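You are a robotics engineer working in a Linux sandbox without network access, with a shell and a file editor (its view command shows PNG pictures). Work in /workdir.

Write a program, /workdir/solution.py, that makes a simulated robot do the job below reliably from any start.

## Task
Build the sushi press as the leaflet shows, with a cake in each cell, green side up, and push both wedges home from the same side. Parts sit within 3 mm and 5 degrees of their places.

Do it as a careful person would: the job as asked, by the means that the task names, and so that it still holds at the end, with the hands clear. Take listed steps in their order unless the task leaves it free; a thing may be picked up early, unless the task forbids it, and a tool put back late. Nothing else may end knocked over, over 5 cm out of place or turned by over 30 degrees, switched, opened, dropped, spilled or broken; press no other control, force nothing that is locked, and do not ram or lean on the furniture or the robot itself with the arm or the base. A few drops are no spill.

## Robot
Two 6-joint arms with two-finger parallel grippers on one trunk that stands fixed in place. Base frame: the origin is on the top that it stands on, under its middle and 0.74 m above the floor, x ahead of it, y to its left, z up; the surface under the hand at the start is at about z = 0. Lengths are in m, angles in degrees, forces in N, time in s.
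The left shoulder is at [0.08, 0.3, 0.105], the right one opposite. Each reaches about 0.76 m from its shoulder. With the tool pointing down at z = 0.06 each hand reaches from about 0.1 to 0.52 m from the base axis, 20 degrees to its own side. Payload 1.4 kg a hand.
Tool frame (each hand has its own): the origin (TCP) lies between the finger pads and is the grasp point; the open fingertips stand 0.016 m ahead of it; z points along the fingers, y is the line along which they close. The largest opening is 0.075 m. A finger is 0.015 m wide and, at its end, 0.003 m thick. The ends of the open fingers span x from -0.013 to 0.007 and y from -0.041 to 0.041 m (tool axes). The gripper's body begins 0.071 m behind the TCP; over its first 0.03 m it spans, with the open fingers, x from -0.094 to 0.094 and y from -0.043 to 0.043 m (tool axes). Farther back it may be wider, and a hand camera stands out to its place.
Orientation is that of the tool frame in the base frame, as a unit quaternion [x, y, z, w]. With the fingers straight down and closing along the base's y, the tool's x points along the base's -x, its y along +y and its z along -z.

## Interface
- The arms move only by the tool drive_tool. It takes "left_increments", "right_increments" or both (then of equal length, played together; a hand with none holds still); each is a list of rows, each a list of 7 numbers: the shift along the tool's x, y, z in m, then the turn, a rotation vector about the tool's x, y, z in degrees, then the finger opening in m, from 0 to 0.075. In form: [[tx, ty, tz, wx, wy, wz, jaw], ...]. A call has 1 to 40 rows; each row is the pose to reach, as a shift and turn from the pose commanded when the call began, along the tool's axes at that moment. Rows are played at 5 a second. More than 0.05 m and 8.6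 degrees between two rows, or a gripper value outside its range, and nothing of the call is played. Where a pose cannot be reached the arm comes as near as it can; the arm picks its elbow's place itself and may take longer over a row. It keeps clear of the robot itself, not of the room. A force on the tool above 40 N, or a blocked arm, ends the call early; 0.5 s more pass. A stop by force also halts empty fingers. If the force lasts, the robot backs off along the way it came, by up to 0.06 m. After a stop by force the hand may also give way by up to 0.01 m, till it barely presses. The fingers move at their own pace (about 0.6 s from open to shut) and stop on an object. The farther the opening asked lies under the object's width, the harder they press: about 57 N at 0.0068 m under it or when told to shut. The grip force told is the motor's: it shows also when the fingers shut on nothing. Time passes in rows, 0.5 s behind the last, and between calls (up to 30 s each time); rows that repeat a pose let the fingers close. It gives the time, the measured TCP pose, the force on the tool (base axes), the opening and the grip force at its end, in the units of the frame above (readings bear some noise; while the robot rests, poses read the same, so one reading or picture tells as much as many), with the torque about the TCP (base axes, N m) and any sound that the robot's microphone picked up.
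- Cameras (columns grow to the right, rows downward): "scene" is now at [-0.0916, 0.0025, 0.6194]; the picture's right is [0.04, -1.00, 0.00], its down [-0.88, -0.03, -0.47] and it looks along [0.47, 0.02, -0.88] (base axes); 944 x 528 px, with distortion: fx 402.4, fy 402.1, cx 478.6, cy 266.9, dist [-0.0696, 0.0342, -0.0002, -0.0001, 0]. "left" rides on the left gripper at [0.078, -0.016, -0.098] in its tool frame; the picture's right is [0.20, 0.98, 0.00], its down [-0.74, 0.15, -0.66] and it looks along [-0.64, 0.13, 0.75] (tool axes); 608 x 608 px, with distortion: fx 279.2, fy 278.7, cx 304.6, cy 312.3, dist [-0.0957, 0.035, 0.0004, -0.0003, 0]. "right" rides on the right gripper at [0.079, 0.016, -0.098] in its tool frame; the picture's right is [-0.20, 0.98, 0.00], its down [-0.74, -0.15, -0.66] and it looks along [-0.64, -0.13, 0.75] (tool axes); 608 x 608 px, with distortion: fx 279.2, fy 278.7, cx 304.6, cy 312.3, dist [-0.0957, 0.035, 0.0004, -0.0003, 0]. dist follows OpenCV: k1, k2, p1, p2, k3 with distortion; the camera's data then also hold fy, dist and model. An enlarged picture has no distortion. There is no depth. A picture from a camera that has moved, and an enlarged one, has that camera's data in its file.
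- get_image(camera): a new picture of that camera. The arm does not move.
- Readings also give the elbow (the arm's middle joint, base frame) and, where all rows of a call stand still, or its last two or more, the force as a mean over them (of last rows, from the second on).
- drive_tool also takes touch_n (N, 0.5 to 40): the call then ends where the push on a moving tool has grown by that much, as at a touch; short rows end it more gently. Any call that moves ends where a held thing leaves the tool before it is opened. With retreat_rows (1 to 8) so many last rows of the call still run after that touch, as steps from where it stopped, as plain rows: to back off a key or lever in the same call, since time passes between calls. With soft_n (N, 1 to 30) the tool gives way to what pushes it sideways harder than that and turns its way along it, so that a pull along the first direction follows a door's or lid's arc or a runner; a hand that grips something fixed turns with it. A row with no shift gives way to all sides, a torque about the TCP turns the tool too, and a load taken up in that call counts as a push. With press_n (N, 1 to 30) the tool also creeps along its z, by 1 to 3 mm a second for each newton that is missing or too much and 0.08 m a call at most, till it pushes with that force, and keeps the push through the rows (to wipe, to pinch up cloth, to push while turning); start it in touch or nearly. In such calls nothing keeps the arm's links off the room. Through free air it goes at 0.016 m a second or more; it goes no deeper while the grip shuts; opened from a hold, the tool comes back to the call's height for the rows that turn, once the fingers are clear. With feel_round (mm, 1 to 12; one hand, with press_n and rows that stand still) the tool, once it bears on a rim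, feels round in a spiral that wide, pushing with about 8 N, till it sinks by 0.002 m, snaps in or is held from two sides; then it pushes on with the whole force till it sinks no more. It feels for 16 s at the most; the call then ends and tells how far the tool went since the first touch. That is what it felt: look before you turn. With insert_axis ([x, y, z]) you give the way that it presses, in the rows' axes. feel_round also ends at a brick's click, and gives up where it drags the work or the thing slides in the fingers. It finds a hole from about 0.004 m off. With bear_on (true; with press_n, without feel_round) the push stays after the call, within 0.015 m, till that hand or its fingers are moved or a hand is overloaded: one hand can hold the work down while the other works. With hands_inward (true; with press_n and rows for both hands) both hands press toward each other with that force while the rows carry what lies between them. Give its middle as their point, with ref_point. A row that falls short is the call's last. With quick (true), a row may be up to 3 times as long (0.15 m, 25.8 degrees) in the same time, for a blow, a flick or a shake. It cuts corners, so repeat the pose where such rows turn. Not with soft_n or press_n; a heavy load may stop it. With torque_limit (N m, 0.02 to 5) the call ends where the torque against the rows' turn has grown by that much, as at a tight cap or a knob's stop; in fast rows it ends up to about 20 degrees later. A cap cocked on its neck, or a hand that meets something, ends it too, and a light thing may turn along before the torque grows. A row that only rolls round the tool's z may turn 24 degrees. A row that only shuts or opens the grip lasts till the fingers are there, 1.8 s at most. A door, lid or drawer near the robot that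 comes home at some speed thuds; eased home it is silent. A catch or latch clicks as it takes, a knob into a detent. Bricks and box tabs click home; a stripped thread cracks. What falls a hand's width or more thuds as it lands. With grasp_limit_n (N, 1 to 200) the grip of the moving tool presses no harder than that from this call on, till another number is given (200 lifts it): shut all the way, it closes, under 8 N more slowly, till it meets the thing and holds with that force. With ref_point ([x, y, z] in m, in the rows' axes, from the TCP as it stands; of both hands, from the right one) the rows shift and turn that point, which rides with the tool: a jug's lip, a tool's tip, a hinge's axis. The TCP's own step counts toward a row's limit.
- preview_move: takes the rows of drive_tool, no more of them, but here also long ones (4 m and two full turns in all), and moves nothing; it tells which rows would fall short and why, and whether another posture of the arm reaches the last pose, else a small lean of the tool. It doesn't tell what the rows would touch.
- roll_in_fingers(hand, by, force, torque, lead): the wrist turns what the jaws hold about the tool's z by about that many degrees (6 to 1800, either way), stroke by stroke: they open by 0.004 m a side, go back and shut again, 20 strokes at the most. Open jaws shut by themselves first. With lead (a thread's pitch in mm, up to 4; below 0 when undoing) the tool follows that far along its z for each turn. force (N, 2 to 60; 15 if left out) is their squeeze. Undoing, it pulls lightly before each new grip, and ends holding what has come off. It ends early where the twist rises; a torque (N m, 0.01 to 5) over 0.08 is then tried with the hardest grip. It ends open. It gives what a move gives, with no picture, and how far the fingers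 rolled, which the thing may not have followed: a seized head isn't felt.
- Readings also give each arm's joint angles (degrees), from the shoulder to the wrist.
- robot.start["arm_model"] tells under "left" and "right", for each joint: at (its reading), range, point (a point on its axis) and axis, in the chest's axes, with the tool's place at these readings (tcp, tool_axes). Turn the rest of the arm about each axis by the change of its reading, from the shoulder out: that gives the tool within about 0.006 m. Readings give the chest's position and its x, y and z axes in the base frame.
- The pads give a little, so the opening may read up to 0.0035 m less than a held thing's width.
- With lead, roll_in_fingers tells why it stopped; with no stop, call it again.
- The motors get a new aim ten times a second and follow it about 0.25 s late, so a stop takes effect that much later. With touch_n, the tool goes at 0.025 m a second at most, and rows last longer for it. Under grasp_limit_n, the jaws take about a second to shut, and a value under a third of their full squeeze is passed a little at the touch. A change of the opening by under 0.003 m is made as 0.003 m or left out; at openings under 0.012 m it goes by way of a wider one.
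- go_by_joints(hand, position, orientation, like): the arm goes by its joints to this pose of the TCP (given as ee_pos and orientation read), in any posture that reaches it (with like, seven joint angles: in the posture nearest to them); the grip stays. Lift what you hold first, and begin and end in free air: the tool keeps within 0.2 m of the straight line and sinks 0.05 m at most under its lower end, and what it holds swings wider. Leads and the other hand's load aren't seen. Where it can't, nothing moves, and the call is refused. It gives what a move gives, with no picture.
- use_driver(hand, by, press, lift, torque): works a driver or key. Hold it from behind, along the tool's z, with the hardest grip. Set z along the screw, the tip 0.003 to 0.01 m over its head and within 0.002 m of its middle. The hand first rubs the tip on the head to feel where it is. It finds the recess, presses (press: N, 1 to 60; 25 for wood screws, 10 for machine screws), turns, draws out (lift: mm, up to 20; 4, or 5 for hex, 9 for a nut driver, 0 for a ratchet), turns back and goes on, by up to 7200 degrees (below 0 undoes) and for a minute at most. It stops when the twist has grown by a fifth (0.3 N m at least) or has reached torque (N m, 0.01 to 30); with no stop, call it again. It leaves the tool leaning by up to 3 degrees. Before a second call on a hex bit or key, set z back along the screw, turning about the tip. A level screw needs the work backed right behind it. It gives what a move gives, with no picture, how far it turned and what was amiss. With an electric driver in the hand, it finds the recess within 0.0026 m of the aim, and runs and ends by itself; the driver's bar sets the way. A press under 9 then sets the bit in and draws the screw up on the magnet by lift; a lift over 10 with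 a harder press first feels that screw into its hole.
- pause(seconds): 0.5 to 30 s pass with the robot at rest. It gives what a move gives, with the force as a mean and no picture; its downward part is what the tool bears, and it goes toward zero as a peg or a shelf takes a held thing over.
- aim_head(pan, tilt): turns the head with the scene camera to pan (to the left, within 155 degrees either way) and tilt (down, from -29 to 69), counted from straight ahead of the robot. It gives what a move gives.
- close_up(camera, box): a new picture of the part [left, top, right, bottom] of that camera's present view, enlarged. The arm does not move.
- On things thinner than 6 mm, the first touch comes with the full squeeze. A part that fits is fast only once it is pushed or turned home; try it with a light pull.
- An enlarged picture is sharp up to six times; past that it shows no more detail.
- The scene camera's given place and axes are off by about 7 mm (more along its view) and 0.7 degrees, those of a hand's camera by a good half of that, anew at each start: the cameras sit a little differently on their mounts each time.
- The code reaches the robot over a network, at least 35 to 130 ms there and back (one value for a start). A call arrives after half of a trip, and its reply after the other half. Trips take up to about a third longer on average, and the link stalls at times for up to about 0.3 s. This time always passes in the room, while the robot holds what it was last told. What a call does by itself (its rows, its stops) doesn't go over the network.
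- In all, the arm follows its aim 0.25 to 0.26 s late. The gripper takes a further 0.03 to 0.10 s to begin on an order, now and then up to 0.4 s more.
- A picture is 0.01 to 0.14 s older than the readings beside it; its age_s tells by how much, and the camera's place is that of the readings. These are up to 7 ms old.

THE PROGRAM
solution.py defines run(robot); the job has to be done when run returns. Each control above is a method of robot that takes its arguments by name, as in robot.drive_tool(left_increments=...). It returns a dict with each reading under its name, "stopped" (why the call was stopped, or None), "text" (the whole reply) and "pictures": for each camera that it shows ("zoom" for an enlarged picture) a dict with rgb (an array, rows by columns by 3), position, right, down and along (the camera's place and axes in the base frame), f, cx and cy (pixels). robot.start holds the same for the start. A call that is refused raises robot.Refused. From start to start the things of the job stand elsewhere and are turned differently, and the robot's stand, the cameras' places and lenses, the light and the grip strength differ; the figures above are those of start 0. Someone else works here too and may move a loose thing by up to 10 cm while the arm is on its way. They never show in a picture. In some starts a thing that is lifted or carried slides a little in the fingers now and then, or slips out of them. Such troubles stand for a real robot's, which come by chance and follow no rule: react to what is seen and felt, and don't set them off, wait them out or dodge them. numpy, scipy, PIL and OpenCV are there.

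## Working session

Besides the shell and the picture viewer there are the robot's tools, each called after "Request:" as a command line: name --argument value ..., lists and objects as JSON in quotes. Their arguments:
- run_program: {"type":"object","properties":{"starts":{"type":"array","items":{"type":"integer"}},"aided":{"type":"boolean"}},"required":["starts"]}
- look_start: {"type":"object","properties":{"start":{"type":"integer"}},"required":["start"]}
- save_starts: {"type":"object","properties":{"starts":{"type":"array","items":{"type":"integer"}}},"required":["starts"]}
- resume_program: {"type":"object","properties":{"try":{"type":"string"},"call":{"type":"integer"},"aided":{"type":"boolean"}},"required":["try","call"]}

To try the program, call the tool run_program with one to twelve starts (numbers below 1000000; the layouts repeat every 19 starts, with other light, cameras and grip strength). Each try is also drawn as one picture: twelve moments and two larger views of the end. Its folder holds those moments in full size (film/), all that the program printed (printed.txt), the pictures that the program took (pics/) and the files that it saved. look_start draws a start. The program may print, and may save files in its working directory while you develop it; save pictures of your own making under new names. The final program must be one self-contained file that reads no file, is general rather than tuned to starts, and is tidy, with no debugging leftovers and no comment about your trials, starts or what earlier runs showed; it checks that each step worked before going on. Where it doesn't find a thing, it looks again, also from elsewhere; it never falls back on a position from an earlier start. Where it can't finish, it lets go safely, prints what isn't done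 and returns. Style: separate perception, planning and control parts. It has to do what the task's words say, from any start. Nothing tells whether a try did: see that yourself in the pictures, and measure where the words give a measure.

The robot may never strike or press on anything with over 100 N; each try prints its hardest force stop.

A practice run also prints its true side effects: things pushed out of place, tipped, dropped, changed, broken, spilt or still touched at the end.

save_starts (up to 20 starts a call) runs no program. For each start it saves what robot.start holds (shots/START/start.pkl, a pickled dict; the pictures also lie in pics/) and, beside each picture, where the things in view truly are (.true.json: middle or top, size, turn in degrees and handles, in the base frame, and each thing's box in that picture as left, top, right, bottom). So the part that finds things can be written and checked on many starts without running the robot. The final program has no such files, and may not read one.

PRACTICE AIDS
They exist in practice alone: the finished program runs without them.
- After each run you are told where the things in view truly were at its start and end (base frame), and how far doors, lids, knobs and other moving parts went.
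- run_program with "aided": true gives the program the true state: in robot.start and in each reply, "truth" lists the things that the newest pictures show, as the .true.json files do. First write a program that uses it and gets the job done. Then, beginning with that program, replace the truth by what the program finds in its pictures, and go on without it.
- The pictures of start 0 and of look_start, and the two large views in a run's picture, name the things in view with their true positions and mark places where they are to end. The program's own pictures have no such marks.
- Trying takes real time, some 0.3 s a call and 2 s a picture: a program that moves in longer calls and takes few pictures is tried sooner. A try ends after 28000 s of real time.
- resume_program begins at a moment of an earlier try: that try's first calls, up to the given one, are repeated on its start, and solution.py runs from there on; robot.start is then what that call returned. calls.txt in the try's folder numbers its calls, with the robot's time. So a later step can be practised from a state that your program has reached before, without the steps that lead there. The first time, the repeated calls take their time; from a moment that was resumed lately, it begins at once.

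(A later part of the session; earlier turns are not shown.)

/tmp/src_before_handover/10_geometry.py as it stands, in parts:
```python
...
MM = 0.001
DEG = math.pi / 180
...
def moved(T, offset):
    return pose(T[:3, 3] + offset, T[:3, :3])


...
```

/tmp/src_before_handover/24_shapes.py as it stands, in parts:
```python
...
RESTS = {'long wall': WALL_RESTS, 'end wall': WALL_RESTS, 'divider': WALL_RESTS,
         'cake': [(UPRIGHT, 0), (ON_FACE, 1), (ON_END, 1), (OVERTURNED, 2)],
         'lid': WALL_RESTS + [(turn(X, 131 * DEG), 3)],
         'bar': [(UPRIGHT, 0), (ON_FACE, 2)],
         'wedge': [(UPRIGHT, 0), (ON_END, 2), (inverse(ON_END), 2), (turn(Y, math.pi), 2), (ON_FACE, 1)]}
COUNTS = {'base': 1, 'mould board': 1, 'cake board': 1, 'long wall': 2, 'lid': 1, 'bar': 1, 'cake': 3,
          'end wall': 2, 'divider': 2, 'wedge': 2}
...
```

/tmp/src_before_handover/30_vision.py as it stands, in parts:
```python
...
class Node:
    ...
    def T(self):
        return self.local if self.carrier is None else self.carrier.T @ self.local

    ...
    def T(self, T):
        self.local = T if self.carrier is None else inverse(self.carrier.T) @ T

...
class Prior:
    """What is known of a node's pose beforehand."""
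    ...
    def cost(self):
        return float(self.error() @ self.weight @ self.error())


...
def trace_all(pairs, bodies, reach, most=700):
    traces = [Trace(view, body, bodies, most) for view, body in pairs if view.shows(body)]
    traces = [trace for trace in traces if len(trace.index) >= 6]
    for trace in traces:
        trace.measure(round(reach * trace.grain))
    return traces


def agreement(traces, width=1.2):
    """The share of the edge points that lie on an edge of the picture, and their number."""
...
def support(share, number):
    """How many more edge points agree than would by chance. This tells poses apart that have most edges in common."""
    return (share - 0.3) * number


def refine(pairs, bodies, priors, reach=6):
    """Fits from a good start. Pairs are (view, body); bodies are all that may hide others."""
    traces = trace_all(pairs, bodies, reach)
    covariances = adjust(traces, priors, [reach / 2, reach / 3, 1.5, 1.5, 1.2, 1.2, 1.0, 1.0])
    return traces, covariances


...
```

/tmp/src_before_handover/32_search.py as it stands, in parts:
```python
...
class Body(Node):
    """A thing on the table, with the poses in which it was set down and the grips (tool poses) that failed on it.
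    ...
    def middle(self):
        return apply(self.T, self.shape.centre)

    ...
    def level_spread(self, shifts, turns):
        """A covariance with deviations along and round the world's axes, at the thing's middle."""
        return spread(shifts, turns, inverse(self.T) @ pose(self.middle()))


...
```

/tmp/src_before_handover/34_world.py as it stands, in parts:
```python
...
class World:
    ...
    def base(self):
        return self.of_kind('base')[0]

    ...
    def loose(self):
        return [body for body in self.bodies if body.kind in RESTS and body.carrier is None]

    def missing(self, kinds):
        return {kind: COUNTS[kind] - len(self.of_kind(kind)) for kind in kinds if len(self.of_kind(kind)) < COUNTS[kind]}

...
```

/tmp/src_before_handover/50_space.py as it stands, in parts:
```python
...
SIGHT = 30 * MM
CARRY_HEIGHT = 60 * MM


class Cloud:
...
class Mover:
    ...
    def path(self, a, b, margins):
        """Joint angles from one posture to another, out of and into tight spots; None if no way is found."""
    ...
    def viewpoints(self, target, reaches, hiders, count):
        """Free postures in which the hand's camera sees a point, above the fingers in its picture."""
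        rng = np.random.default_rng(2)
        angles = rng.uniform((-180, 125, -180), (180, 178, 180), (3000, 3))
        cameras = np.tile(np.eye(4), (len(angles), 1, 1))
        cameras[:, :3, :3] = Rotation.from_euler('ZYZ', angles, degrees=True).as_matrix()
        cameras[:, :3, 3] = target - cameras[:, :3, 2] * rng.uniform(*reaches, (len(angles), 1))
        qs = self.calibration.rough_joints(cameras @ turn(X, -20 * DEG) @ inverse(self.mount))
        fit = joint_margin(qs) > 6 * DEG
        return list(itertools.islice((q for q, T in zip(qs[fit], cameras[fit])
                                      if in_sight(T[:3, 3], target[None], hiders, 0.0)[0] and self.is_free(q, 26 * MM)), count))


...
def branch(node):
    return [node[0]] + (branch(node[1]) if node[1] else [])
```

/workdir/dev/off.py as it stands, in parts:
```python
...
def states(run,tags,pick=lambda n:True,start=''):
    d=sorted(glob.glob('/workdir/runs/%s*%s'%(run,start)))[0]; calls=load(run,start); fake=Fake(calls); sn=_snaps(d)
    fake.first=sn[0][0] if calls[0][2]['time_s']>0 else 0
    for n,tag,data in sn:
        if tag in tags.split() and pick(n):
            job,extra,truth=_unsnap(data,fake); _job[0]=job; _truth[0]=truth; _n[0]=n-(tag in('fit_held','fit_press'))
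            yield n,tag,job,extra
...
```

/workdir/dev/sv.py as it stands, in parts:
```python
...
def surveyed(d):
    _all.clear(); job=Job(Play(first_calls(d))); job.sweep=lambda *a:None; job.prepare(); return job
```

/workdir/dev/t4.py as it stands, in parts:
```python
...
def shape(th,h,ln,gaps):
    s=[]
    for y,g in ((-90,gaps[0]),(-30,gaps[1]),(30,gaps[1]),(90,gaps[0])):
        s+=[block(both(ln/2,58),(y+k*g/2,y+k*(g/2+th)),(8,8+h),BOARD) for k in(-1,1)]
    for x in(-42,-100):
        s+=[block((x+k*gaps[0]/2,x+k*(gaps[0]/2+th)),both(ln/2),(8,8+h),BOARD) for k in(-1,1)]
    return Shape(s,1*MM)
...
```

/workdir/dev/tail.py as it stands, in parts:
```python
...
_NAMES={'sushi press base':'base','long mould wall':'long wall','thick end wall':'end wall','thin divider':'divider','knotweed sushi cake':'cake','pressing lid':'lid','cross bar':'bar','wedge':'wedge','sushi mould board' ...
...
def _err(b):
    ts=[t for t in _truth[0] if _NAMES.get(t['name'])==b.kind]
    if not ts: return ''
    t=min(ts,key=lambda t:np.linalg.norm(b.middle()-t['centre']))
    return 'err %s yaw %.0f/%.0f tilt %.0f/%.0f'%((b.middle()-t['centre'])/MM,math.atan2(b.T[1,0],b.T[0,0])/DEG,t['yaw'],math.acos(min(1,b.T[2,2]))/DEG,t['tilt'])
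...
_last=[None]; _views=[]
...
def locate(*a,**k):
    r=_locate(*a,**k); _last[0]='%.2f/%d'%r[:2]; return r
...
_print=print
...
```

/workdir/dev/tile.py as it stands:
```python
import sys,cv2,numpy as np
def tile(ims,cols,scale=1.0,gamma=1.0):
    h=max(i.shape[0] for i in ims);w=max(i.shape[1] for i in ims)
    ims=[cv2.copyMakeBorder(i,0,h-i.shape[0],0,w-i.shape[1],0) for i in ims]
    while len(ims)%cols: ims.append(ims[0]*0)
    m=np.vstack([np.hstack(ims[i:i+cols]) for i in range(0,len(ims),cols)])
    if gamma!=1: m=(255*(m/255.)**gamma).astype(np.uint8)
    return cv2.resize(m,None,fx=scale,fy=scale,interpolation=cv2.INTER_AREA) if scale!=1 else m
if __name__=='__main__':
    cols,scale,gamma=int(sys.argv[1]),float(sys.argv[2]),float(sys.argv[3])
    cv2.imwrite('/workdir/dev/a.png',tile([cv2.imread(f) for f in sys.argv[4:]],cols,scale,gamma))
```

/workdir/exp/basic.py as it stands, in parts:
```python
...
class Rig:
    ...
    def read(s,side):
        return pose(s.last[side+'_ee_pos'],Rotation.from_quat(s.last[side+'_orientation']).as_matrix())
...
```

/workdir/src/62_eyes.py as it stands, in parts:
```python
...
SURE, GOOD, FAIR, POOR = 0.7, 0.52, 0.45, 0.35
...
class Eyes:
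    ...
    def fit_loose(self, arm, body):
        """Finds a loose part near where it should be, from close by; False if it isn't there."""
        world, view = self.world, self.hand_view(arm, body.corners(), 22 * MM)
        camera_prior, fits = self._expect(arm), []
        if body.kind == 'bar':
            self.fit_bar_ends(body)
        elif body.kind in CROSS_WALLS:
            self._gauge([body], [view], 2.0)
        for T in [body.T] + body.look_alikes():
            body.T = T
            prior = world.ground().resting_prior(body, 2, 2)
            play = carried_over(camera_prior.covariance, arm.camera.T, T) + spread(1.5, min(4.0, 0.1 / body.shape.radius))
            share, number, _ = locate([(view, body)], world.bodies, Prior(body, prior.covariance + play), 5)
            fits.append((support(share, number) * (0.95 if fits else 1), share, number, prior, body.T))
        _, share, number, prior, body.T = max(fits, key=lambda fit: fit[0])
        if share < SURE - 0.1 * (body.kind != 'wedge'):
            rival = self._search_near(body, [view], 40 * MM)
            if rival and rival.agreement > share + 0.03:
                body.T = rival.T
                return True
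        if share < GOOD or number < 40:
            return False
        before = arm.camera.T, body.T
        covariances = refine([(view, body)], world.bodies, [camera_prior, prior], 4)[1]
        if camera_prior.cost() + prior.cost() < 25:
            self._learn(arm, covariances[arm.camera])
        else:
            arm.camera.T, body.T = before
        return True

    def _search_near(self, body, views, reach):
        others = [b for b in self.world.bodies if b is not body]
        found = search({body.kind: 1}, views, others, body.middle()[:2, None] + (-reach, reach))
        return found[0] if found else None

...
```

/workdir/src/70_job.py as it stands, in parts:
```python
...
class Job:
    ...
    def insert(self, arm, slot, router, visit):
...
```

View /workdir/dev/a.png

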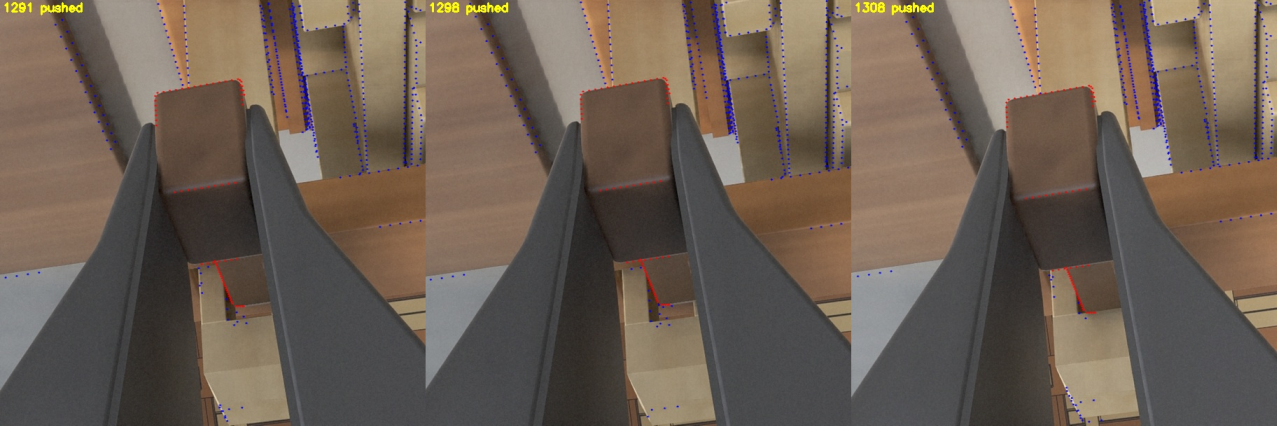

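```bash
cd /workdir && cat src/32_search.py; sed -n '/^def spread/,$p' src/30_vision.py
```

```text
# ======================================================================================
# Perception: searching pictures for things
# ======================================================================================
MAIN_MATERIAL = {'base': PALE, 'mould board': BOARD, 'cake board': BOARD, 'cake': GREEN, 'bar': ORANGE, 'wedge': DARK}
SEARCH_ROUNDS = (('base',), ('mould board', 'cake board'), ('long wall', 'lid', 'bar', 'cake'),
                 ('end wall', 'divider'), ('wedge',))
BOARDS, CROSS_WALLS = SEARCH_ROUNDS[1], SEARCH_ROUNDS[3]
# Colours are matched to plain shapes, of which no part hides another.
PLAIN_SHAPES = {**SHAPES, 'cake': Shape([block(both(22.3), both(24.6), zs, material)
                                         for zs, material in (((0, 23), RICE), ((23, 29), GREEN))], 2 * MM)}
# Turns about its middle that leave a thing's outline much the same.
LOOK_ALIKES = {**dict.fromkeys(('long wall', 'end wall', 'divider'), [OVERTURNED]),
               'cake': [turn(Z, 90 * DEG)], 'wedge': [ON_END, inverse(ON_END)]}


class Body(Node):
    """A thing on the table, with the poses in which it was set down and the grips (tool poses) that failed on it.

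    Of a cross wall, `thickness` sums up what speaks for an end wall (above 0) or for a divider.
    Of a held cake, `grain` is how its rice looked.
    """
    rested, failed_grips, thickness, grain = (), (), 0.0, None

    def __init__(self, kind, T):
        super().__init__(T, SHAPES[kind])
        self.kind, self.agreement, self.support, self.quality = kind, 0.0, 0.0, 0.0

    def middle(self):
        return apply(self.T, self.shape.centre)

    def corners(self):
        return apply(self.T, self.shape.corners)

    def look_alikes(self):
        middle = pose(self.shape.centre)
        return [self.T @ middle @ flip @ inverse(middle) for flip in LOOK_ALIKES.get(self.kind, ())]

    def level_spread(self, shifts, turns):
        """A covariance with deviations along and round the world's axes, at the thing's middle."""
        return spread(shifts, turns, inverse(self.T) @ pose(self.middle()))


class Ground:
    """The height of what is known to stand on the table."""

    def __init__(self, bodies):
        self.bodies = list(bodies)

    def height(self, spots):
        spots = np.c_[np.asarray(spots)[:, :2], np.zeros(len(spots))]
        eye, heights = np.r_[spots[:, :2].mean(0), 100.0], np.zeros(len(spots))
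        for body in self.bodies:
            heights = np.maximum(heights, eye[2] * (1 - body.shape.entry(body.T, eye, spots)[0]))
        return heights

    def lift(self, body, eye):
        """Draws a body toward the eye till it no longer sinks into the ground; False if there was no need."""
        points, toward = apply(body.T, body.shape.face_points), (eye - body.middle()) / (eye - body.middle())[2]
        for rise in np.arange(14) * MM:
            raised = points + rise * toward
            if (self.height(raised) - raised[:, 2] > 1.5 * MM).mean() < 0.02:
                body.T = moved(body.T, (rise + MM * (rise > 0)) * toward)
                return rise > 0
        return False

    def resting_prior(self, body, slack, twist):
        """Keeps a body flat on what is under it, unless that is uneven. Slack (mm) and twist (degrees) are level play."""
        middle, up = body.middle(), body.T[:3, np.abs(body.T[2, :3]).argmax()]
        lean = skew(up * np.sign(up[2])) @ Z
        level = pose(middle, rotation(lean)) @ pose(-middle) @ body.T
        corners = apply(level, body.shape.corners)
        bottom = corners[:, 2].min()
        feet = corners[corners[:, 2] < bottom + 3 * MM]
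        heights = self.height(np.vstack([middle, feet + 0.08 * (middle - feet)]))
        if np.ptp(heights) < 2 * MM and np.linalg.norm(lean) < 7 * DEG and abs(heights[0] - bottom) < 12 * MM:
            play = 3 if body.kind == 'wedge' else 0.5
            return Prior(body, body.level_spread((slack, slack, 0.6), (play, play, twist)), moved(level, (heights[0] - bottom) * Z))
        play = min(8.0, 0.3 / body.shape.radius)
        return Prior(body, body.level_spread((slack + 1, slack + 1, 4), (play, play, twist)))


class Evidence:
    """How each pixel of a view speaks for or against a material.

    What is explained says nothing, but a cake may lie on the press. Of the boards, the parts that may lie on them say nothing.
    """

    def __init__(self, view, explained, of_boards):
        self.view = view
        press = [body for body in explained if body.kind == 'base' or body.carrier in explained]
        cake_like = cv2.blur(view.chances[..., GREEN] + view.chances[..., RICE], (5, 5)) > 0.6
        strange = cake_like & view.covered(press, 2 * MM) & ~view.covered([body for body in explained if body.kind == 'cake'], 4 * MM)
        self.free = ~view.covered(explained, 2 * MM) | strange
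        chances = view.chances.copy()
        if of_boards:
            self.free &= chances[..., [PALE, ORANGE, GREEN]].sum(-1) < 0.5
            chances[..., BOARD] += chances[..., DARK]
        self.free[[0, -1]], self.free[:, [0, -1]] = False, False
        self.within, self.beside = (np.vstack(np.moveaxis(layers, -1, 0) * self.free)
                                    for layers in ((chances + view.likeness) / 2 - 0.5, 0.5 - chances))

    def score(self, shape, turns, spots, margin, detail):
        """For poses given as rotations and positions: how well the colours fit inside the outline and just beyond it."""
        view, camera, height = self.view, self.view.camera.T, len(self.free)
        turns, spots = camera[:3, :3].T @ turns, apply(inverse(camera), spots)
        eyes = np.float32(-(spots[:, None] @ turns)[:, 0])
        lens = np.array([[view.focal[0], 0, view.middle[0]], [0, view.focal[1], view.middle[1]], [0, 0, 2]])
        turns, spots = np.float32(lens @ turns), np.float32(spots @ lens.T)

        def facing(points, normals):
            return eyes @ np.float32(normals.T) - np.float32((points * normals).sum(1))

        def mean(layers, points, materials, weights):
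            u, v, w = (spots[:, k, None] + turns[..., k, :] @ np.float32(points.T) for k in range(3))
            w = np.maximum(w, np.float32(1e-3))
            values = cv2.remap(layers, u / w, np.clip(v / w, 0, height - 1) + np.float32(materials * height), cv2.INTER_NEAREST)
            return np.einsum('ij,ij->i', values, weights) / (weights.sum(1) + 1e-9)
        points, normals = shape.face_points[:detail], shape.face_normals[:detail]
        inside = mean(self.within, points, shape.face_materials[:detail], np.maximum(facing(points, normals), 0))
        rim = np.nonzero(shape.convex)[0]
        rim = rim[::max(1, round(0.8 * len(rim) / detail))]
        points, normals = shape.points[rim], shape.normals[rim]
        outline = np.float32(facing(points, normals[:, 0]) * facing(points, normals[:, 1]) < 0)
        outward = normals.sum(1) / np.linalg.norm(normals.sum(1), axis=1, keepdims=True)
        return inside + mean(self.beside, points + margin * outward, shape.flank_materials[rim, 0], outline)

    def seeds(self, kind, height, ground, zone, spacing, sharper):
        """Spots of the zone where a thing's middle, at that height, would show near pixels of its colour."""
        view = self.view
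        coloured = (view.chances[..., MAIN_MATERIAL.get(kind, PALE)] > 0.5) & self.free
        coloured = cv2.morphologyEx(coloured.astype(np.uint8), cv2.MORPH_OPEN, np.ones((2, 2), np.uint8))
        grid = np.stack(np.meshgrid(*[np.arange(low, high, spacing) for low, high in zone], [0.0]), -1).reshape(-1, 3)
        grid = grid[view.inside(view.project(grid + height * Z), -60)]
        for other in sharper:
            grid = grid[~other.inside(other.project(grid + height * Z), 50)]
        if not len(grid) or not coloured.any():
            return grid[:0]
        grid[:, 2] = ground.height(grid)
        on_press = grid[:, 2] > (SLAB_TOP + 2) * MM
        if on_press.any():
            grid[on_press, 2] = np.max([ground.height(grid[on_press] + k * 8 * MM * X) for k in range(-3, 4)], axis=0)
        away = cv2.distanceTransform(1 - coloured, cv2.DIST_L2, 3)[..., None] * 2
        pixels, depth = view.project(grid + height * Z), np.linalg.norm(grid - view.camera.T[:3, 3], axis=1)
        reach = {'base': 12, 'cake': 22, 'mould board': 70, 'cake board': 70}.get(kind, 3) * MM
        return grid[view.inside(pixels) & (view.look_up(away, pixels, 0) * depth / view.focal[0] < reach)][:30000]

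    def sightings(self, kind, ground, zone, most, sharper):
        """The poses that the colours suggest where no sharper view shows, each with its score."""
        shape, rng, found = PLAIN_SHAPES[kind], np.random.default_rng(0), []
        spacing = 15 * MM if kind in BOARDS else 10 * MM if kind == 'base' else 5.5 * MM
        margin, step = 0.6 * spacing, min(15 * DEG, 2 * spacing / shape.radius)
        for rest, turns in RESTS.get(kind, [(UPRIGHT, 0)]):
            T = lying(kind, rest)
            coloured = apply(T, shape.face_points[shape.face_materials == MAIN_MATERIAL.get(kind, PALE)])
            seeds = self.seeds(kind, np.median(coloured[:, 2]), ground, zone, spacing, sharper)
            if not len(seeds):
                continue
            yaws = np.arange(0, math.pi if kind != 'wedge' and abs(rest[2, 2]) > 0.9 else 2 * math.pi, step)
            scores = np.array([self.score(shape, P[:3, :3], seeds + P[:3, 3], margin, 64)
                               for P in (turn(Z, yaw) @ T for yaw in yaws)])
            for _ in range(most):
                i, j = np.unravel_index(scores.argmax(), scores.shape)
                if scores[i, j] < 0.2:
                    break
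                spot, yaw = seeds[j], yaws[i]
                for width, slip in ((0.6, 0), (0.15, 0.3), (0.25, 0)):
                    spots = spot + rng.normal(size=(120, 3)) * width * spacing * np.array([1, 1, 0])
                    spots += np.outer(rng.normal(size=120) * slip * shape.radius, (math.cos(yaw), math.sin(yaw), 0))
                    angles = yaw + rng.normal(size=120) * width * step
                    spins = Rotation.from_rotvec(np.outer(angles, Z)).as_matrix()
                    tried = self.score(shape, spins @ T[:3, :3], spots + spins @ T[:3, 3], 0.6 * margin, 150)
                    spot, yaw = spots[tried.argmax()], angles[tried.argmax()]
                found.append((float(tried.max()) - 0.03 * (turns > 0), kind, lying(kind, rest, spot, yaw)))
                alike = np.abs(np.angle(np.exp(2j * math.pi * (yaws - yaws[i]) / (yaws[-1] + step)))) < 50 * DEG
                alike |= kind == 'cake'
                scores[np.ix_(alike, np.linalg.norm(seeds - seeds[j], axis=1) < 0.45 * shape.radius)] = -1
        return found


def overlap(a, b):
    """Whether two bodies claim the same space."""
    def inside(one, other):
        points = apply(inverse(other.T) @ one.T, one.shape.face_points)
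        return ((points > other.shape.low - 2 * MM) & (points < other.shape.high + 2 * MM)).all(1).mean()
    return max(inside(a, b), inside(b, a)) > 0.25


def times_refuted(body, refuted):
    return sum(other.kind == body.kind and overlap(body, other) for other in refuted)


def rate(body, views, known, ground, score, slack=2):
    """Fits a sighted body to the pictures' edges, on what is under it, and notes how good a find it is."""
    for _ in range(2):
        prior = ground.resting_prior(body, slack + 0.02 * body.shape.radius / MM, np.clip(0.25 / body.shape.radius, 2.2, 6.0))
        body.agreement, number, _ = locate([(view, body) for view in views], known + [body], prior, 2)
        if body.agreement < 0.3 or not ground.lift(body, views[0].camera.T[:3, 3]):
            break
    body.quality = (0.75 * body.agreement + 0.25 * score) * number / (number + 8)
    body.support = support(body.agreement, number)
    return body


def end_shift(body, views, bodies, reach):
    """The shift along a long thing that brings its ends to where they show. Its long edges would agree anywhere."""
    start, pairs, gains = body.T, [(view, body) for view in views], {}
    for along in np.arange(-reach, reach + MM, 2 * MM):
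        body.T = start @ shift(x=along)
        gains[along] = support(*agreement(trace_all(pairs, bodies, 4, 2000), 2.0)) - abs(along) / (4 * MM)
    body.T = start
    return shift(x=max(gains, key=gains.get))


def search(wanted, views, known, zone, least=0.5, refuted=()):
    """Looks for things, given as {kind: how many}, that the known bodies don't explain. Gives the new bodies.

    The last view is the widest; large things are sighted in that one alone, small ones in the first that shows them.
    A find counts less where the like of it has been refuted before.
    """
    ground, sightings = Ground(b for b in known if b.kind in ('base',) + BOARDS or b.carrier in known), []
    of_boards = bool(wanted.keys() & BOARDS)
    for number, view in enumerate(views):
        evidence = Evidence(view, [b for b in known if b.kind not in BOARDS or of_boards], of_boards)
        for kind, count in wanted.items():
            large = SHAPES[kind].radius > 75 * MM
            if not large or view is views[-1]:
                sightings += evidence.sightings(kind, ground, zone, count + 3 + 3 * of_boards, [] if large else views[:number])
    tried, fitted = [], []

    def worth_trying(score, body):
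        rivals = [(s, other) for s, other in tried if overlap(body, other)]
        twin = any(other.kind == body.kind and np.less(distance(body.T, other.T @ flip), (10 * MM, 20 * DEG)).all()
                   for _, other in rivals for flip in symmetries(body.kind))
        if rivals:
            return not twin and len(rivals) < 6 and score > rivals[0][0] - 0.2
        return sum(b.kind == body.kind and b.quality > least + 0.12 for b in best_of(fitted, wanted)) < wanted[body.kind]
    waiting = [(score, Body(kind, T)) for score, kind, T in sorted(sightings, key=lambda s: -s[0]) if score > 0.3]
    for score, body in waiting * 2:
        if body.agreement or not worth_trying(score, body):
            continue
        tried.append((score, Body(body.kind, body.T)))
        rate(body, views, known, ground, score)
        if body.kind in ('long wall', 'lid', 'bar') and 0.33 < body.agreement < 0.7 and abs(body.T[2, 0]) < 0.5:
            if body.agreement < 0.5:
                rate(body, views, known, ground, score, slack=7)
            slid = Body(body.kind, body.T @ end_shift(body, sharpest(views, body), known + [body], 50 * MM))
            body = max(body, rate(slid, views, known, ground, score), key=lambda b: b.support)
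        if body.kind == 'cake' and score > 0.55 or body.agreement > 0.35:
            twins = [rate(Body(body.kind, T), views, known, ground, score) for T in body.look_alikes()]
            body = max([body] + twins, key=lambda b: b.support)
        body.quality -= times_refuted(body, refuted) / 10
        if body.quality > least:
            fitted.append(body)
    return best_of(fitted, wanted)


def sharpest(views, body):
    """The first of the views that shows all of a body, as a list."""
    return [next((view for view in views if view.inside(view.project(body.corners())).all()), views[-1])]


def best_of(bodies, wanted):
    chosen = []
    for body in sorted(bodies, key=lambda b: -b.quality):
        if sum(b.kind == body.kind for b in chosen) < wanted[body.kind] and not any(overlap(body, b) for b in chosen):
            chosen.append(body)
    return chosen


def symmetries(kind):
    return [np.eye(4)] if kind == 'wedge' else [np.eye(4), turn(Z, math.pi)]


def spread(shifts, turns, about=None):
    """The covariance of a pose from deviations (mm, degrees) along and round the axes of a frame given in its own."""
    C = np.diag(np.r_[np.broadcast_to(shifts, 3) * MM, np.broadcast_to(turns, 3) * DEG] ** 2)
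    return C if about is None else adjoint(about) @ C @ adjoint(about).T


def adjoint(T):
    A = np.kron(np.eye(2), T[:3, :3])
    A[:3, 3:] = skew(T[:3, 3]) @ T[:3, :3]
    return A


class Prior:
    """What is known of a node's pose beforehand."""

    def __init__(self, node, covariance, mean=None):
        self.node, self.covariance, self.weight = node, covariance, np.linalg.inv(covariance)
        self.mean = node.T if mean is None else mean

    def error(self):
        return to_twist(inverse(self.mean) @ self.node.T)

    def cost(self):
        return float(self.error() @ self.weight @ self.error())


def noise(trace):
    """The deviation of one edge point in pixels, widened because neighbours err alike."""
    depth = np.linalg.norm(trace.view.camera.T[:3, 3] - trace.body.T[:3, 3])
    return (1.2 + 0.4 * MM * trace.view.focal[0] / max(depth, 0.1)) * max(1.0, len(trace.index) / 150) ** 0.5


def adjust(traces, priors, widths):
    """Moves the nodes that have a prior till the edges fit; gives each node's covariance."""
    span = {prior.node: slice(6 * i, 6 * i + 6) for i, prior in enumerate(priors)}
    for width in widths:
        A, b = np.zeros((6 * len(span),) * 2), np.zeros(6 * len(span))
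        for trace in traces:
            gone, slopes = trace.linearise()
            gap, trust, _ = trace.pull(gone, width)
            for node in span.keys() & slopes.keys():
                weighted = slopes[node].T * trust / (noise(trace) ** 2 + width ** 2)
                b[span[node]] += weighted @ gap
                for other in span.keys() & slopes.keys():
                    A[span[node], span[other]] += weighted @ slopes[other]
        for prior in priors:
            A[span[prior.node], span[prior.node]] += prior.weight
            b[span[prior.node]] -= prior.weight @ prior.error()
        step = np.linalg.solve(A, b)
        for node, part in span.items():
            node.T = node.T @ from_twist(step[part])
    C = np.linalg.inv(A)
    return {node: C[part, part] for node, part in span.items()}


def trace_all(pairs, bodies, reach, most=700):
    traces = [Trace(view, body, bodies, most) for view, body in pairs if view.shows(body)]
    traces = [trace for trace in traces if len(trace.index) >= 6]
    for trace in traces:
        trace.measure(round(reach * trace.grain))
    return traces


def agreement(traces, width=1.2):
    """The share of the edge points that lie on an edge of the picture, and their number."""
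    if not traces:
        return 0.0, 0
    hits = np.concatenate([trace.pull(trace.linearise()[0], width)[2] / trace.body.shape.crispness for trace in traces])
    weights = np.concatenate([trace.weights() for trace in traces])
    return float(hits @ weights / weights.sum()), round(weights.sum())


def support(share, number):
    """How many more edge points agree than would by chance. This tells poses apart that have most edges in common."""
    return (share - 0.3) * number


def refine(pairs, bodies, priors, reach=6):
    """Fits from a good start. Pairs are (view, body); bodies are all that may hide others."""
    traces = trace_all(pairs, bodies, reach)
    covariances = adjust(traces, priors, [reach / 2, reach / 3, 1.5, 1.5, 1.2, 1.2, 1.0, 1.0])
    return traces, covariances


def proposals(pairs, bodies, prior, count):
    """The likeliest distinct poses of one node within its prior."""
    node, root = prior.node, np.linalg.cholesky(prior.covariance)
    traces = trace_all(pairs, bodies, 1, max(60, 360 // len(pairs)))
    if not traces:
        return [node.T]
    J = np.vstack([trace.linearise()[1][node] for trace in traces]) @ root
    reach = int(np.clip(2.8 * np.percentile(np.linalg.norm(J, axis=1), 80), 6, 90))
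    for trace in traces:
        trace.measure(reach)
    strength = np.vstack([t.strength for t in traces])
    padded, rows = np.pad(strength, ((0, 0), (1, 1))), np.arange(len(J))
    rng = np.random.default_rng(0)
    draws = rng.normal(size=(2500, 6)) * rng.uniform(0.3, 1.4, (2500, 1))
    width = max(reach / 12, 1.5)
    while True:
        field = ndimage.grey_dilation(padded, structure=-0.35 * (np.arange(-int(2 * width), int(2 * width) + 1)[None] / width) ** 2)
        field = np.maximum(field, 0).astype(np.float32)
        columns = np.clip(np.rint(draws @ J.T).astype(int) + reach + 1, 0, 2 * reach + 2)
        score = field[rows, columns].mean(1) - 0.003 * (draws ** 2).sum(1)
        kept = []
        for i in np.argsort(-score)[:400]:
            if all(np.abs(J[::7] @ (draws[i] - k)).mean() > max(0.6 * width, 1.5) for k in kept):
                kept.append(draws[i])
            if len(kept) == 16:
                break
        if width <= 1.5:
            return [node.T @ from_twist(root @ k) for k in kept[:count]]
        jitter = np.linalg.cholesky(np.linalg.inv(J.T @ J / len(J) / (0.5 * width) ** 2 + 6 * np.eye(6)))
        draws = np.repeat(kept, 80, 0)
        draws += rng.normal(size=draws.shape) @ jitter.T * rng.uniform(0, 1.3, (len(draws), 1))
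        width = max(width / 1.7, 1.5)


def locate(pairs, bodies, prior, count=3):
    """Finds one node within its prior; gives the agreement, the number of edge points and the covariance."""
    node, results = prior.node, []
    for T in proposals(pairs, bodies, prior, count):
        node.T = T
        refine(pairs, bodies, [prior], 7)
        traces, covariances = refine(pairs, bodies, [prior], 4)
        share, number = agreement(traces)
        results.append((share - 0.002 * prior.cost(), share, number, covariances[node], node.T))
    _, share, number, covariance, node.T = max(results, key=lambda r: r[0])
    return share, number, covariance
```

```bash
cd /workdir && ls runs | tr '\n' ' ' | cut -c1-900; echo; grep -H "    loose" runs/0[45]*/dev.txt | awk '{split($NF,a,"/"); t=a[2]%90; if (t>5 && t<85) print}' | sed 's/moved.*err/err/' | cut -c1-150 | head -40; du -sh runs; df -h . | tail -1
```

```text
002_start3 003_start10 004_start3 005_start6 006_start6 007_start6 008_start6 009_start0 010_start1 011_start1 012_start1 013_start1 014_start1 015_start1 016_start1 017_start1 018_start1 019_start1 020_start1 021_start1 022_start1 023_start1 024_start1 025_start1 026_start2 026_start4 027_start4 027_start5 027_start6 028_start4 029_start0 029_start1 029_start3 029_start4 030_start1 031_start1 032_start1 033_start1 034_start1 034_start2 034_start3 034_start4 035_start0 035_start10 035_start7 035_start8 036_start0 036_start1 036_start10 036_start2 037_start11 037_start12 037_start13 037_start14 037_start15 037_start16 037_start17 037_start18 037_start9 038_start0 038_start12 038_start16 038_start17 039_start17 040_start17 041_start17 042_start17 043_start17 044_start17 045_start19 045_start22 045_start23 045_start24 045_start25 045_start26 045_start27 045_start28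 045_start29 045_start36 0

runs/045_start19/dev.txt: 730  492 #232     loose end wall True 0.67/207 err [8.8 2.3 0.5] yaw 13/-166 tilt 104/104
runs/045_start22/dev.txt: 680  462 #239     loose cake True 0.31/235 err [ 2.  -4.7 -1. ] yaw 11/12 tilt 9/10
runs/045_start22/dev.txt:1059  732 #398     loose wedge True 0.36/195 err [-0.7 -6.2  0.7] yaw -102/-101 tilt 15/17
runs/045_start29/dev.txt: 491  372 #163     loose end wall True 0.53/201 err [-3.6 -1.8 -5.8] yaw 179/0 tilt 8/7
runs/045_start29/dev.txt: 498  375 #165     loose end wall True 0.67/200 err [-1.9  0.5 -0.9] yaw 180/0 tilt 8/7
runs/045_start36/dev.txt: 867  662 #338     loose cake True 0.25/109 err [-1.8  1.8 -0. ] yaw 149/-30 tilt 8/8
runs/045_start36/dev.txt: 908  711 #362     loose cake True 0.13/190 err [-1.3  2.   0.3] yaw 150/-30 tilt 8/8
runs/048_start20/dev.txt: 385  252 #122     loose end wall True 0.52/256 err [-4.   1.   1.6] yaw 175/174 tilt 6/6
runs/048_start21/dev.txt: 643  509 #265     loose cake True 0.34/216 err [ 1.4 11.   0.2] yaw -109/70 tilt 15/16
runs/048_start21/dev.txt: 667  544 #277     loose cake True 0.20/246 err [ 1.7 11.   0.2] yaw -109/70 tilt 16/16
runs/048_start30/dev.txt: 612  473 #267     loose cake True 0.26/223 err [-10.9  -4.    0.3] yaw 15/16 tilt 16/16
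runs/048_start30/dev.txt: 946  743 #443     loose wedge True 0.27/266 err [-11.4  -7.6   1.2] yaw -47/-46 tilt 12/12
runs/048_start32/dev.txt:1008  862 #436     loose bar True 0.89/384 err [ 7.  -0.8 -0.4] yaw 17/16 tilt 5/6
runs/048_start33/dev.txt: 676  570 #314     loose cake True 0.25/258 err [ 5.3 -8.9  0.3] yaw 99/-82 tilt 10/9
runs/048_start33/dev.txt: 680  576 #318     loose cake True 0.24/246 err [ 5.5 -8.7  0.5] yaw 98/-82 tilt 9/9
runs/048_start33/dev.txt: 855  712 #404     loose bar True 0.65/482 err [14.6 -8.4 -5.5] yaw 8/9 tilt 1/6
runs/048_start34/dev.txt: 443  293 #136     loose end wall True 0.73/265 err [ 4.7 -6.4  1.2] yaw 2/3 tilt 7/7
runs/048_start34/dev.txt: 615  460 #261     loose cake True 0.23/246 err [-1.6 -6.5  1.9] yaw 121/-59 tilt 8/8
runs/048_start34/dev.txt: 995  764 #449     loose wedge True 0.27/259 err [-0.8 -9.7 -0.8] yaw -64/-64 tilt 12/12
runs/050_start37/dev.txt:  67  620 #253     loose long wall True 0.48/302 err [ 1.1  2.1 -0.3] yaw -87/93 tilt 129/130
runs/051_start39/dev.txt: 581  433 #213     loose end wall True 0.73/266 err [-11.9   4.8   0.7] yaw 175/174 tilt 6/6
runs/051_start40/dev.txt: 688  547 #288     loose cake True 0.13/134 err [-6.8 -5.8  0.4] yaw 70/70 tilt 13/16
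runs/051_start46/dev.txt:1095 1012 #489     loose divider False 0.03/244 err [ 5.9 -0.2 -2.3] yaw 5/7 tilt 87/71
runs/051_start46/dev.txt:1234 1164 #558     loose divider True 0.66/253 err [ 6.  -0.  -0.3] yaw 7/7 tilt 71/71
runs/051_start46/dev.txt:1245 1174 #563     loose divider True 0.66/277 err [6.  0.5 0.8] yaw 7/7 tilt 71/71
runs/051_start46/dev.txt:1346 1334 #642     loose divider True 0.07/244 err [ 7.1 -0.2 -5.7] yaw 6/6 tilt 90/72
runs/051_start46/dev.txt:1453 1523 #730     loose divider True 0.56/276 err [10.4 -1.5 -6.9] yaw -9/-10 tilt 90/83
15G	runs
/dev/vda        252G   17G   65G  21% /
```

```bash
cd /workdir && cat > /tmp/e2.py <<'EOF'
import sys; sys.path.insert(0,'dev'); from ed import *
sub('src/32_search.py',
'''def end_shift(''','''def aslant(body, views, known):
    """A body like one that fits poorly lying flat, fitted as if it leant on something."""
    rival, lean = Body(body.kind, moved(body.T, 3 * MM * Z)), min(14.0, 0.75 / body.shape.radius)
    prior = Prior(rival, rival.level_spread((3, 3, 4), (lean, lean, 4)))
    rival.agreement, number, _ = locate([(view, rival) for view in views], known + [rival], prior, 4)
    rival.quality, rival.support = body.quality + 0.5 * (rival.agreement - body.agreement), support(rival.agreement, number)
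    return rival if rival.agreement > max(body.agreement + 0.1, 0.6) and rival.support > body.support else body


def end_shift(''',
'''        body.quality -= times_refuted''','''        if body.kind in RESTS and 0.3 < body.agreement < 0.62 and score > 0.45:
            body = aslant(body, views, known)
        body.quality -= times_refuted''')
EOF
python3 /tmp/e2.py; cat > dev/tl.py <<'EOF'
exec(open('/workdir/dev/off.py').read())
import time
_asl=aslant
def aslant(b,v,k):
    r=_asl(b,v,k); _print('      aslant',b.kind,'%.2f -> %s'%(b.agreement,_last[0]),r is not b); return r
for a in sys.argv[1:]:
    run,start,ns=a.split(':'); ns=[int(x) for x in ns.split(',')]
    for n,tag,job,extra in states(run,'fit_loose',lambda n:n+1 in ns,start):
        t=time.time(); job.eyes.fit_loose(*extra); _print('   %.1fs'%(time.time()-t))
EOF
python3 dev/tl.py 051:46:489,558,642,730 2>&1 | cut -c1-200
```

```text
   2 1012 #489     loose divider False 0.03/244 moved [-3.7  3.6  1.1 -3.3 -2.4 -1.6] cam [-0.8  0.1  0.3 -0.1  0.2  0. ] err [ 5.9 -0.2 -2.3] yaw 5/7 tilt 87/71
   1.3s
      aslant divider 0.49 -> 0.51/248 False
   3 1164 #558     loose divider True 0.66/253 moved [ -1.7  -1.1   1.  -18.2  -1.   -0.9] cam [-0.6 -0.1 -0.5 -0.   0.1 -0.1] err [ 6.  -0.  -0.3] yaw 7/7 tilt 71/71
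   1.6s
      aslant divider 0.49 -> 0.85/270 True
      aslant divider 0.49 -> 0.85/270 True
   5 1334 #642     loose divider True 0.85/270 moved [ -2.2   0.4  -0.3 -17.7   0.3  -1.1] cam [-0.4  0.1 -0.1  0.   0.1 -0. ] err [5.8 0.1 0.8] yaw 6/6 tilt 72/72
   1.6s
   6 1523 #730     loose divider True 0.56/276 moved [ 1.  -0.3  0.2 -0.4  0.9  0. ] cam [-0.1  0.1 -0.1 -0.1  0.1  0. ] err [10.4 -1.5 -6.9] yaw -9/-10 tilt 90/83
   0.7s
```

```bash
cd /workdir && cat >> dev/tl.py <<'EOF'
        arm,body=extra; others=[b for b in job.world.bodies if b is not body]; view=_views[-1]
        sh=agreement(trace_all([(view,body)],job.world.bodies,4)); body.agreement,body.support=sh[0],support(*sh)
        r=aslant(body,[view],others); _print('   direct',sh,_err(r))
EOF
python3 dev/tl.py 051:46:489,730 2>&1 | cut -c1-200; python3 dev/tile.py 2 0.9 1 /tmp/off/ov/*
```

```text
   1 1012 #489     loose divider False 0.03/244 moved [-3.7  3.6  1.1 -3.3 -2.4 -1.6] cam [-0.8  0.1  0.3 -0.1  0.2  0. ] err [ 5.9 -0.2 -2.3] yaw 5/7 tilt 87/71
   1.2s
      aslant divider 0.31 -> 0.71/205 True
   direct (0.3137515481552108, 223) err [ 6.3 -0.1  0.6] yaw 6/7 tilt 70/71
   2 1523 #730     loose divider True 0.56/276 moved [ 1.  -0.3  0.2 -0.4  0.9  0. ] cam [-0.1  0.1 -0.1 -0.1  0.1  0. ] err [10.4 -1.5 -6.9] yaw -9/-10 tilt 90/83
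   0.6s
      aslant divider 0.40 -> 0.81/270 True
   direct (0.4007717411004105, 213) err [ 5.9 -0.3 -0.3] yaw -10/-10 tilt 82/83
```

View /workdir/dev/a.png

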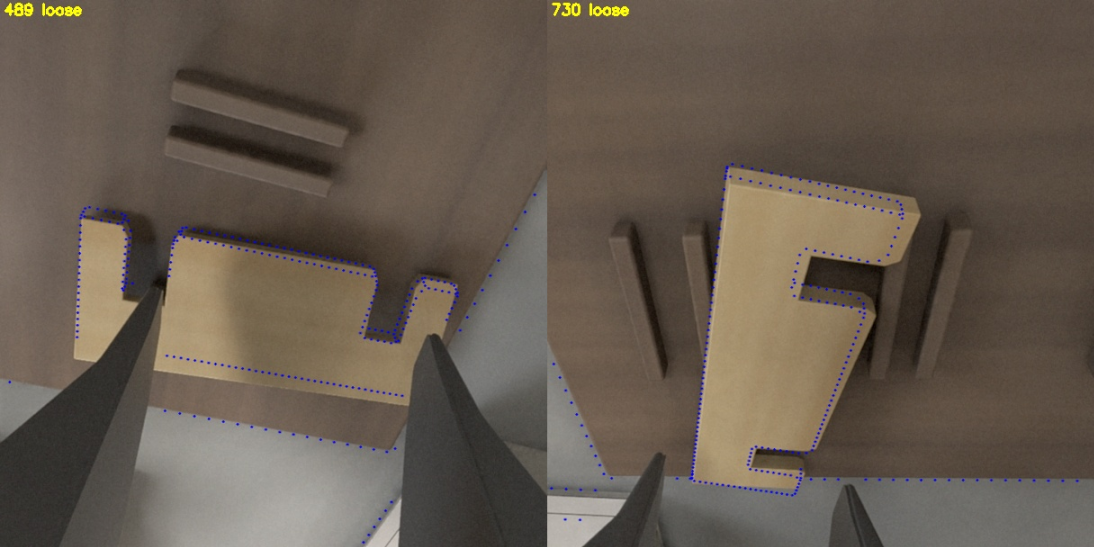

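```bash
cd /workdir && cat > /tmp/e3.py <<'EOF'
import sys; sys.path.insert(0,'dev'); from ed import *
sub('src/62_eyes.py',
'''        _, share, number, prior, body.T = max(fits, key=lambda fit: fit[0])
        if share < SURE - 0.1 * (body.kind != 'wedge'):
            rival = self._search_near(body, [view], 40 * MM)
            if rival and rival.agreement > share + 0.03:
                body.T = rival.T
                return True
''','''        body.support, share, number, prior, body.T = max(fits, key=lambda fit: fit[0])
        body.agreement, best = share, body
        if share < SURE:
            best = aslant(body, [view], [other for other in world.bodies if other is not body])
        if best.agreement < SURE - 0.1 * (body.kind != 'wedge'):
            best = max(best, self._search_near(body, [view], 40 * MM) or best, key=lambda rival: rival.agreement)
        if best.agreement > share + 0.03:
            body.T = best.T
            return True
''')
sub('src/50_space.py',"        rng = np.random.default_rng(2)\n        angles = rng.uniform","        angles = VIEWPOINT_DRAWS.uniform",
"cameras[:, :3, 2] * rng.uniform(*reaches","cameras[:, :3, 2] * VIEWPOINT_DRAWS.uniform(*reaches",
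"CARRY_HEIGHT = 60 * MM\n","CARRY_HEIGHT = 60 * MM\nVIEWPOINT_DRAWS = np.random.default_rng(2)\n",
"branch(node[1]) if node[1] else [])\n\n","branch(node[1]) if node[1] else [])\n")
EOF
python3 /tmp/e3.py; cat > dev/tl.py <<'EOF'
exec(open('/workdir/dev/off.py').read())
import time,io
_asl=aslant; won=[0]; tried=[0]
def aslant(b,v,k):
    r=_asl(b,v,k); tried[0]+=1
    if r is not b: won[0]+=1; _print('      aslant',b.kind,'%.2f -> %s'%(b.agreement,_last[0]),'|',_err(b),'|',_err(r))
    return r
_log=open('/dev/null','w')
for a in sys.argv[1:]:
    run,start=a.split(':'); c=0
    for n,tag,job,extra in states(run,'fit_loose',start=start):
        w=won[0]; c+=1
        try: ok=job.eyes.fit_loose(*extra)
        except AssertionError: continue
        if won[0]>w or not ok: _print(a,n+1,extra[1].kind,ok,_err(extra[1]),flush=True)
    _print(a,c,'looks',tried[0],'tried')
EOF
(python3 dev/tl.py 051:39 051:40 051:41 051:42 051:43 048:33 > /tmp/t1.txt 2>&1 &); python3 dev/tl.py 051:44 051:45 051:46 051:47 051:48 045:29 > /tmp/t2.txt 2>&1; sleep 5; cut -c1-190 /tmp/t1.txt /tmp/t2.txt
```

```text
051:39 15 looks 1 tried
051:40 13 looks 5 tried
051:41 368 cake False err [-24.1   5.9   0.9] yaw -117/60 tilt 89/90
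051:41 11 looks 13 tried
051:42 480 wedge False err [46.4 19.9 -0.8] yaw -73/51 tilt 92/0
      aslant wedge 0.50 -> 0.63/260 | err [-3.7 11.4 -0.5] yaw -128/51 tilt 177/0 | err [-2.7 11.1 -3.9] yaw -129/51 tilt 166/0
051:42 493 wedge True err [-3.3 11.3 -0. ] yaw 51/51 tilt 0/0
051:42 16 looks 18 tried
051:43 16 looks 19 tried
048:33 15 looks 21 tried
051:44 434 cake False err [-2.4  1.2  0.6] yaw -102/-102 tilt 3/0
051:44 437 cake False err [-1.9  1.8 -0.8] yaw 78/-102 tilt 3/0
051:44 18 looks 14 tried
051:45 17 looks 14 tried
      aslant divider 0.31 -> 0.71/205 | err [ 5.9 -0.2 -2.3] yaw 5/7 tilt 87/71 | err [ 6.3 -0.1  0.6] yaw 6/7 tilt 70/71
051:46 489 divider True err [ 6.3 -0.1  0.6] yaw 6/7 tilt 70/71
      aslant divider 0.60 -> 0.76/270 | err [ 7.   0.1 -4.4] yaw 6/6 tilt 89/72 | err [5.7 0.  1. ] yaw 6/6 tilt 72/72
051:46 642 divider True err [5.7 0.  1. ] yaw 6/6 tilt 72/72
051:46 20 looks 19 tried
051:47 17 looks 20 tried
051:48 551 wedge False err [-18.   -1.2  11.3] yaw 164/-83 tilt 31/90
051:48 20 looks 21 tried
      aslant end wall 0.69 -> 0.83/182 | err [-4.1 -2.3 -5.2] yaw 180/0 tilt 9/7 | err [-1.3  0.6 -0.4] yaw 180/0 tilt 8/7
045:29 163 end wall True err [-1.3  0.6 -0.4] yaw 180/0 tilt 8/7
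045:29 13 looks 22 tried
```

```bash
cd /workdir && cat > /tmp/t.py <<'EOF'
exec(open('/workdir/dev/off.py').read())
_l=locate
def locate(p,b,prior,c=3):
    r=_l(p,b,prior,c); _print('  loc %.2f/%d'%r[:2],_err(prior.node)); return r
for n,tag,job,extra in states('051','fit_loose',lambda n:n==729,'46'): job.eyes.fit_loose(*extra)
EOF
python3 /tmp/t.py | cut -c1-170
```

```text
  loc 0.38/220 err [ 98.  162.2 -34.1] yaw -10/-180 tilt 90/0
  loc 0.38/213 err [10.7 -1.5 -7.1] yaw -9/-10 tilt 90/83
  loc 0.81/270 err [ 6.1 -0.8 -0.4] yaw -10/-10 tilt 84/83
  loc 0.56/276 err [ 6.8 -0.9 -1.3] yaw -10/-10 tilt 93/83
   1 1523 #730     loose divider True 0.56/276 moved [ 1.  -0.3  0.2 -0.4  0.9  0. ] cam [-0.1  0.1 -0.1 -0.1  0.1  0. ] err [10.4 -1.5 -6.9] yaw -9/-10 tilt 90/83
```

```bash
cd /workdir && cat > /tmp/e4.py <<'EOF'
import sys; sys.path.insert(0,'dev'); from ed import *
sub('src/62_eyes.py',
'''        covariances = refine([(view, body)], world.bodies, [camera_prior, prior], 4)[1]
        if camera_prior.cost() + prior.cost() < 25:
''','''        traces, covariances = refine([(view, body)], world.bodies, [camera_prior, prior], 4)
        if camera_prior.cost() + prior.cost() < 25 and agreement(traces)[0] > share - 0.15:
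''')
EOF
python3 /tmp/e4.py; python3 /tmp/t.py | tail -1 | cut -c1-190; cat dev/sv.py; cat dev/w1.py | head -20
```

```text
   1 1523 #730     loose divider True 0.56/276 moved [-3.4  4.4  0.3 -5.8  0.9 -4.8] cam [-0.3  0.2  0.3 -0.1  0.1 -0. ] err [ 6.1 -0.8 -0.4] yaw -10/-10 tilt 84/83
# offline survey on the recorded first pictures of runs
exec(open('/workdir/dev/off.py').read())
class Play:
    class Refused(Exception): pass
    def __init__(s,calls):
        s.calls=calls; s.i=0; c=calls[0]; s.start=dict(c[2],pictures={k:dict(p,rgb=cv2.imdecode(p['rgb'],1)) for k,p in c[2]['pictures'].items()})
    def __getattr__(s,name):
        def f(**kw):
            s.i+=1; c=s.calls[s.i]; assert c[0]==name,(c[0],name); _n[0]=s.i
            for t in c[2].get('truth') or []: _all[(t['name'],tuple(t['centre']))]=t
            _truth[0]=list(_all.values())
            return dict(c[2],pictures={'zoom':pic(c)}) if name=='close_up' else c[2]
        return f
_all={}
def first_calls(d,n=14):
    f=open(d+'/calls.pkl','rb'); return [pickle.load(f) for _ in range(n)]
def surveyed(d):
    _all.clear(); job=Job(Play(first_calls(d))); job.sweep=lambda *a:None; job.prepare(); return job
exec(open('/workdir/dev/sv.py').read())
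_log=open('/dev/null','w'); ims=[]
for spec in sys.argv[1:]:
    d=glob.glob('/workdir/runs/'+spec)[0]; job=surveyed(d)
    for t in _truth[0]:
        if t['name']=='wedge' and min([np.linalg.norm(b.middle()-t['centre']) for b in job.world.of_kind('wedge')]+[1])>.018:
            c=np.array(t['centre'])+(job.world.base.middle()-[x for x in _truth[0] if 'base' in x['name']][0]['centre'])
            for v in _views[-5:-1]:
                u=v.project(c)
                if v.inside(u,20):
                    x,y=u.astype(int); a=np.pad(v.rgb,((70,70),(70,70),(0,0)))[y:y+140,x:x+140]
                    ch=np.pad(cv2.resize(v.chances[...,[DARK,ORANGE,BOARD]],None,fx=2,fy=2),((70,70),(70,70),(0,0)))[y:y+140,x:x+140]
                    ims.append(np.vstack([cv2.resize(a[...,::-1],None,fx=2.2,fy=2.2),cv2.resize((ch[...,::-1]*255).astype(np.uint8),None,fx=2.2,fy=2.2)])); _print(spec,t['centre']); break
cv2.imwrite('/workdir/dev/a.png',np.hstack(ims))
```

```bash
cd /workdir && cat > dev/sr.py <<'EOF'
# first-survey regression: sr.py glob...
exec(open('/workdir/dev/sv.py').read())
import time
_log=open('/dev/null','w')
for spec in sys.argv[1:]:
  for d in sorted(glob.glob('/workdir/runs/'+spec)):
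    t0=time.process_time(); job=surveyed(d); w=job.world; out=[]
    off=w.base.middle()-[x for x in _truth[0] if 'base' in x['name']][0]['centre']
    for b in w.loose():
        ts=[t for t in _truth[0] if _NAMES.get(t['name'])==b.kind]
        t=min(ts,key=lambda t:np.linalg.norm(b.middle()-t['centre'])) if ts else None
        e=np.linalg.norm(b.middle()-off-t['centre']) if t else 1; tilt=math.acos(min(1,b.T[2,2]))/DEG
        if e>.012 or abs(tilt-t['tilt'])>8: out.append('%s e%.0f t%.0f/%s q%.2f'%(b.kind,e/MM,tilt,t and t['tilt'],b.quality))
    _print(d[-11:],'%.0fs'%(time.process_time()-t0),w.missing(COUNTS) or '',' | '.join(out),flush=True)
EOF
export OMP_NUM_THREADS=1 OPENBLAS_NUM_THREADS=1; (python3 dev/sr.py '045_*' '048_start2*' > /tmp/s1.txt 2>&1 &); timeout 570 python3 dev/sr.py '051_*' '048_start3*' > /tmp/s2.txt 2>&1; cat /tmp/s1.txt /tmp/s2.txt
```

```text
045_start19 42s  
045_start22 45s  
045_start23 46s  divider e168 t0/0 q0.75 | end wall e65 t115/0 q0.64
045_start24 35s  bar e52 t1/2 q0.49
045_start25 36s  
045_start26 35s  
045_start27 35s  
045_start28 31s  
045_start29 38s {'cake': 1} 
045_start36 36s  
048_start20 34s  
048_start21 43s {'bar': 1} 
051_start39 39s  
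051_start40 35s {'bar': 1} 
051_start41 41s {'wedge': 1} 
051_start42 39s  
051_start43 41s  bar e63 t0/2 q0.48
051_start44 36s  
051_start45 36s  
051_start46 37s  
051_start47 29s  
051_start48 43s {'cake': 1} 
048_start30 40s  
048_start31 43s  wedge e5 t88/0 q0.49
048_start32 39s {'cake': 1, 'wedge': 1} long wall e189 t90/0 q0.64 | divider e46 t90/0 q0.82 | end wall e292 t3/0 q0.70 | divider e92 t103/0 q0.61
048_start33 34s  bar e13 t2/6 q0.69
```

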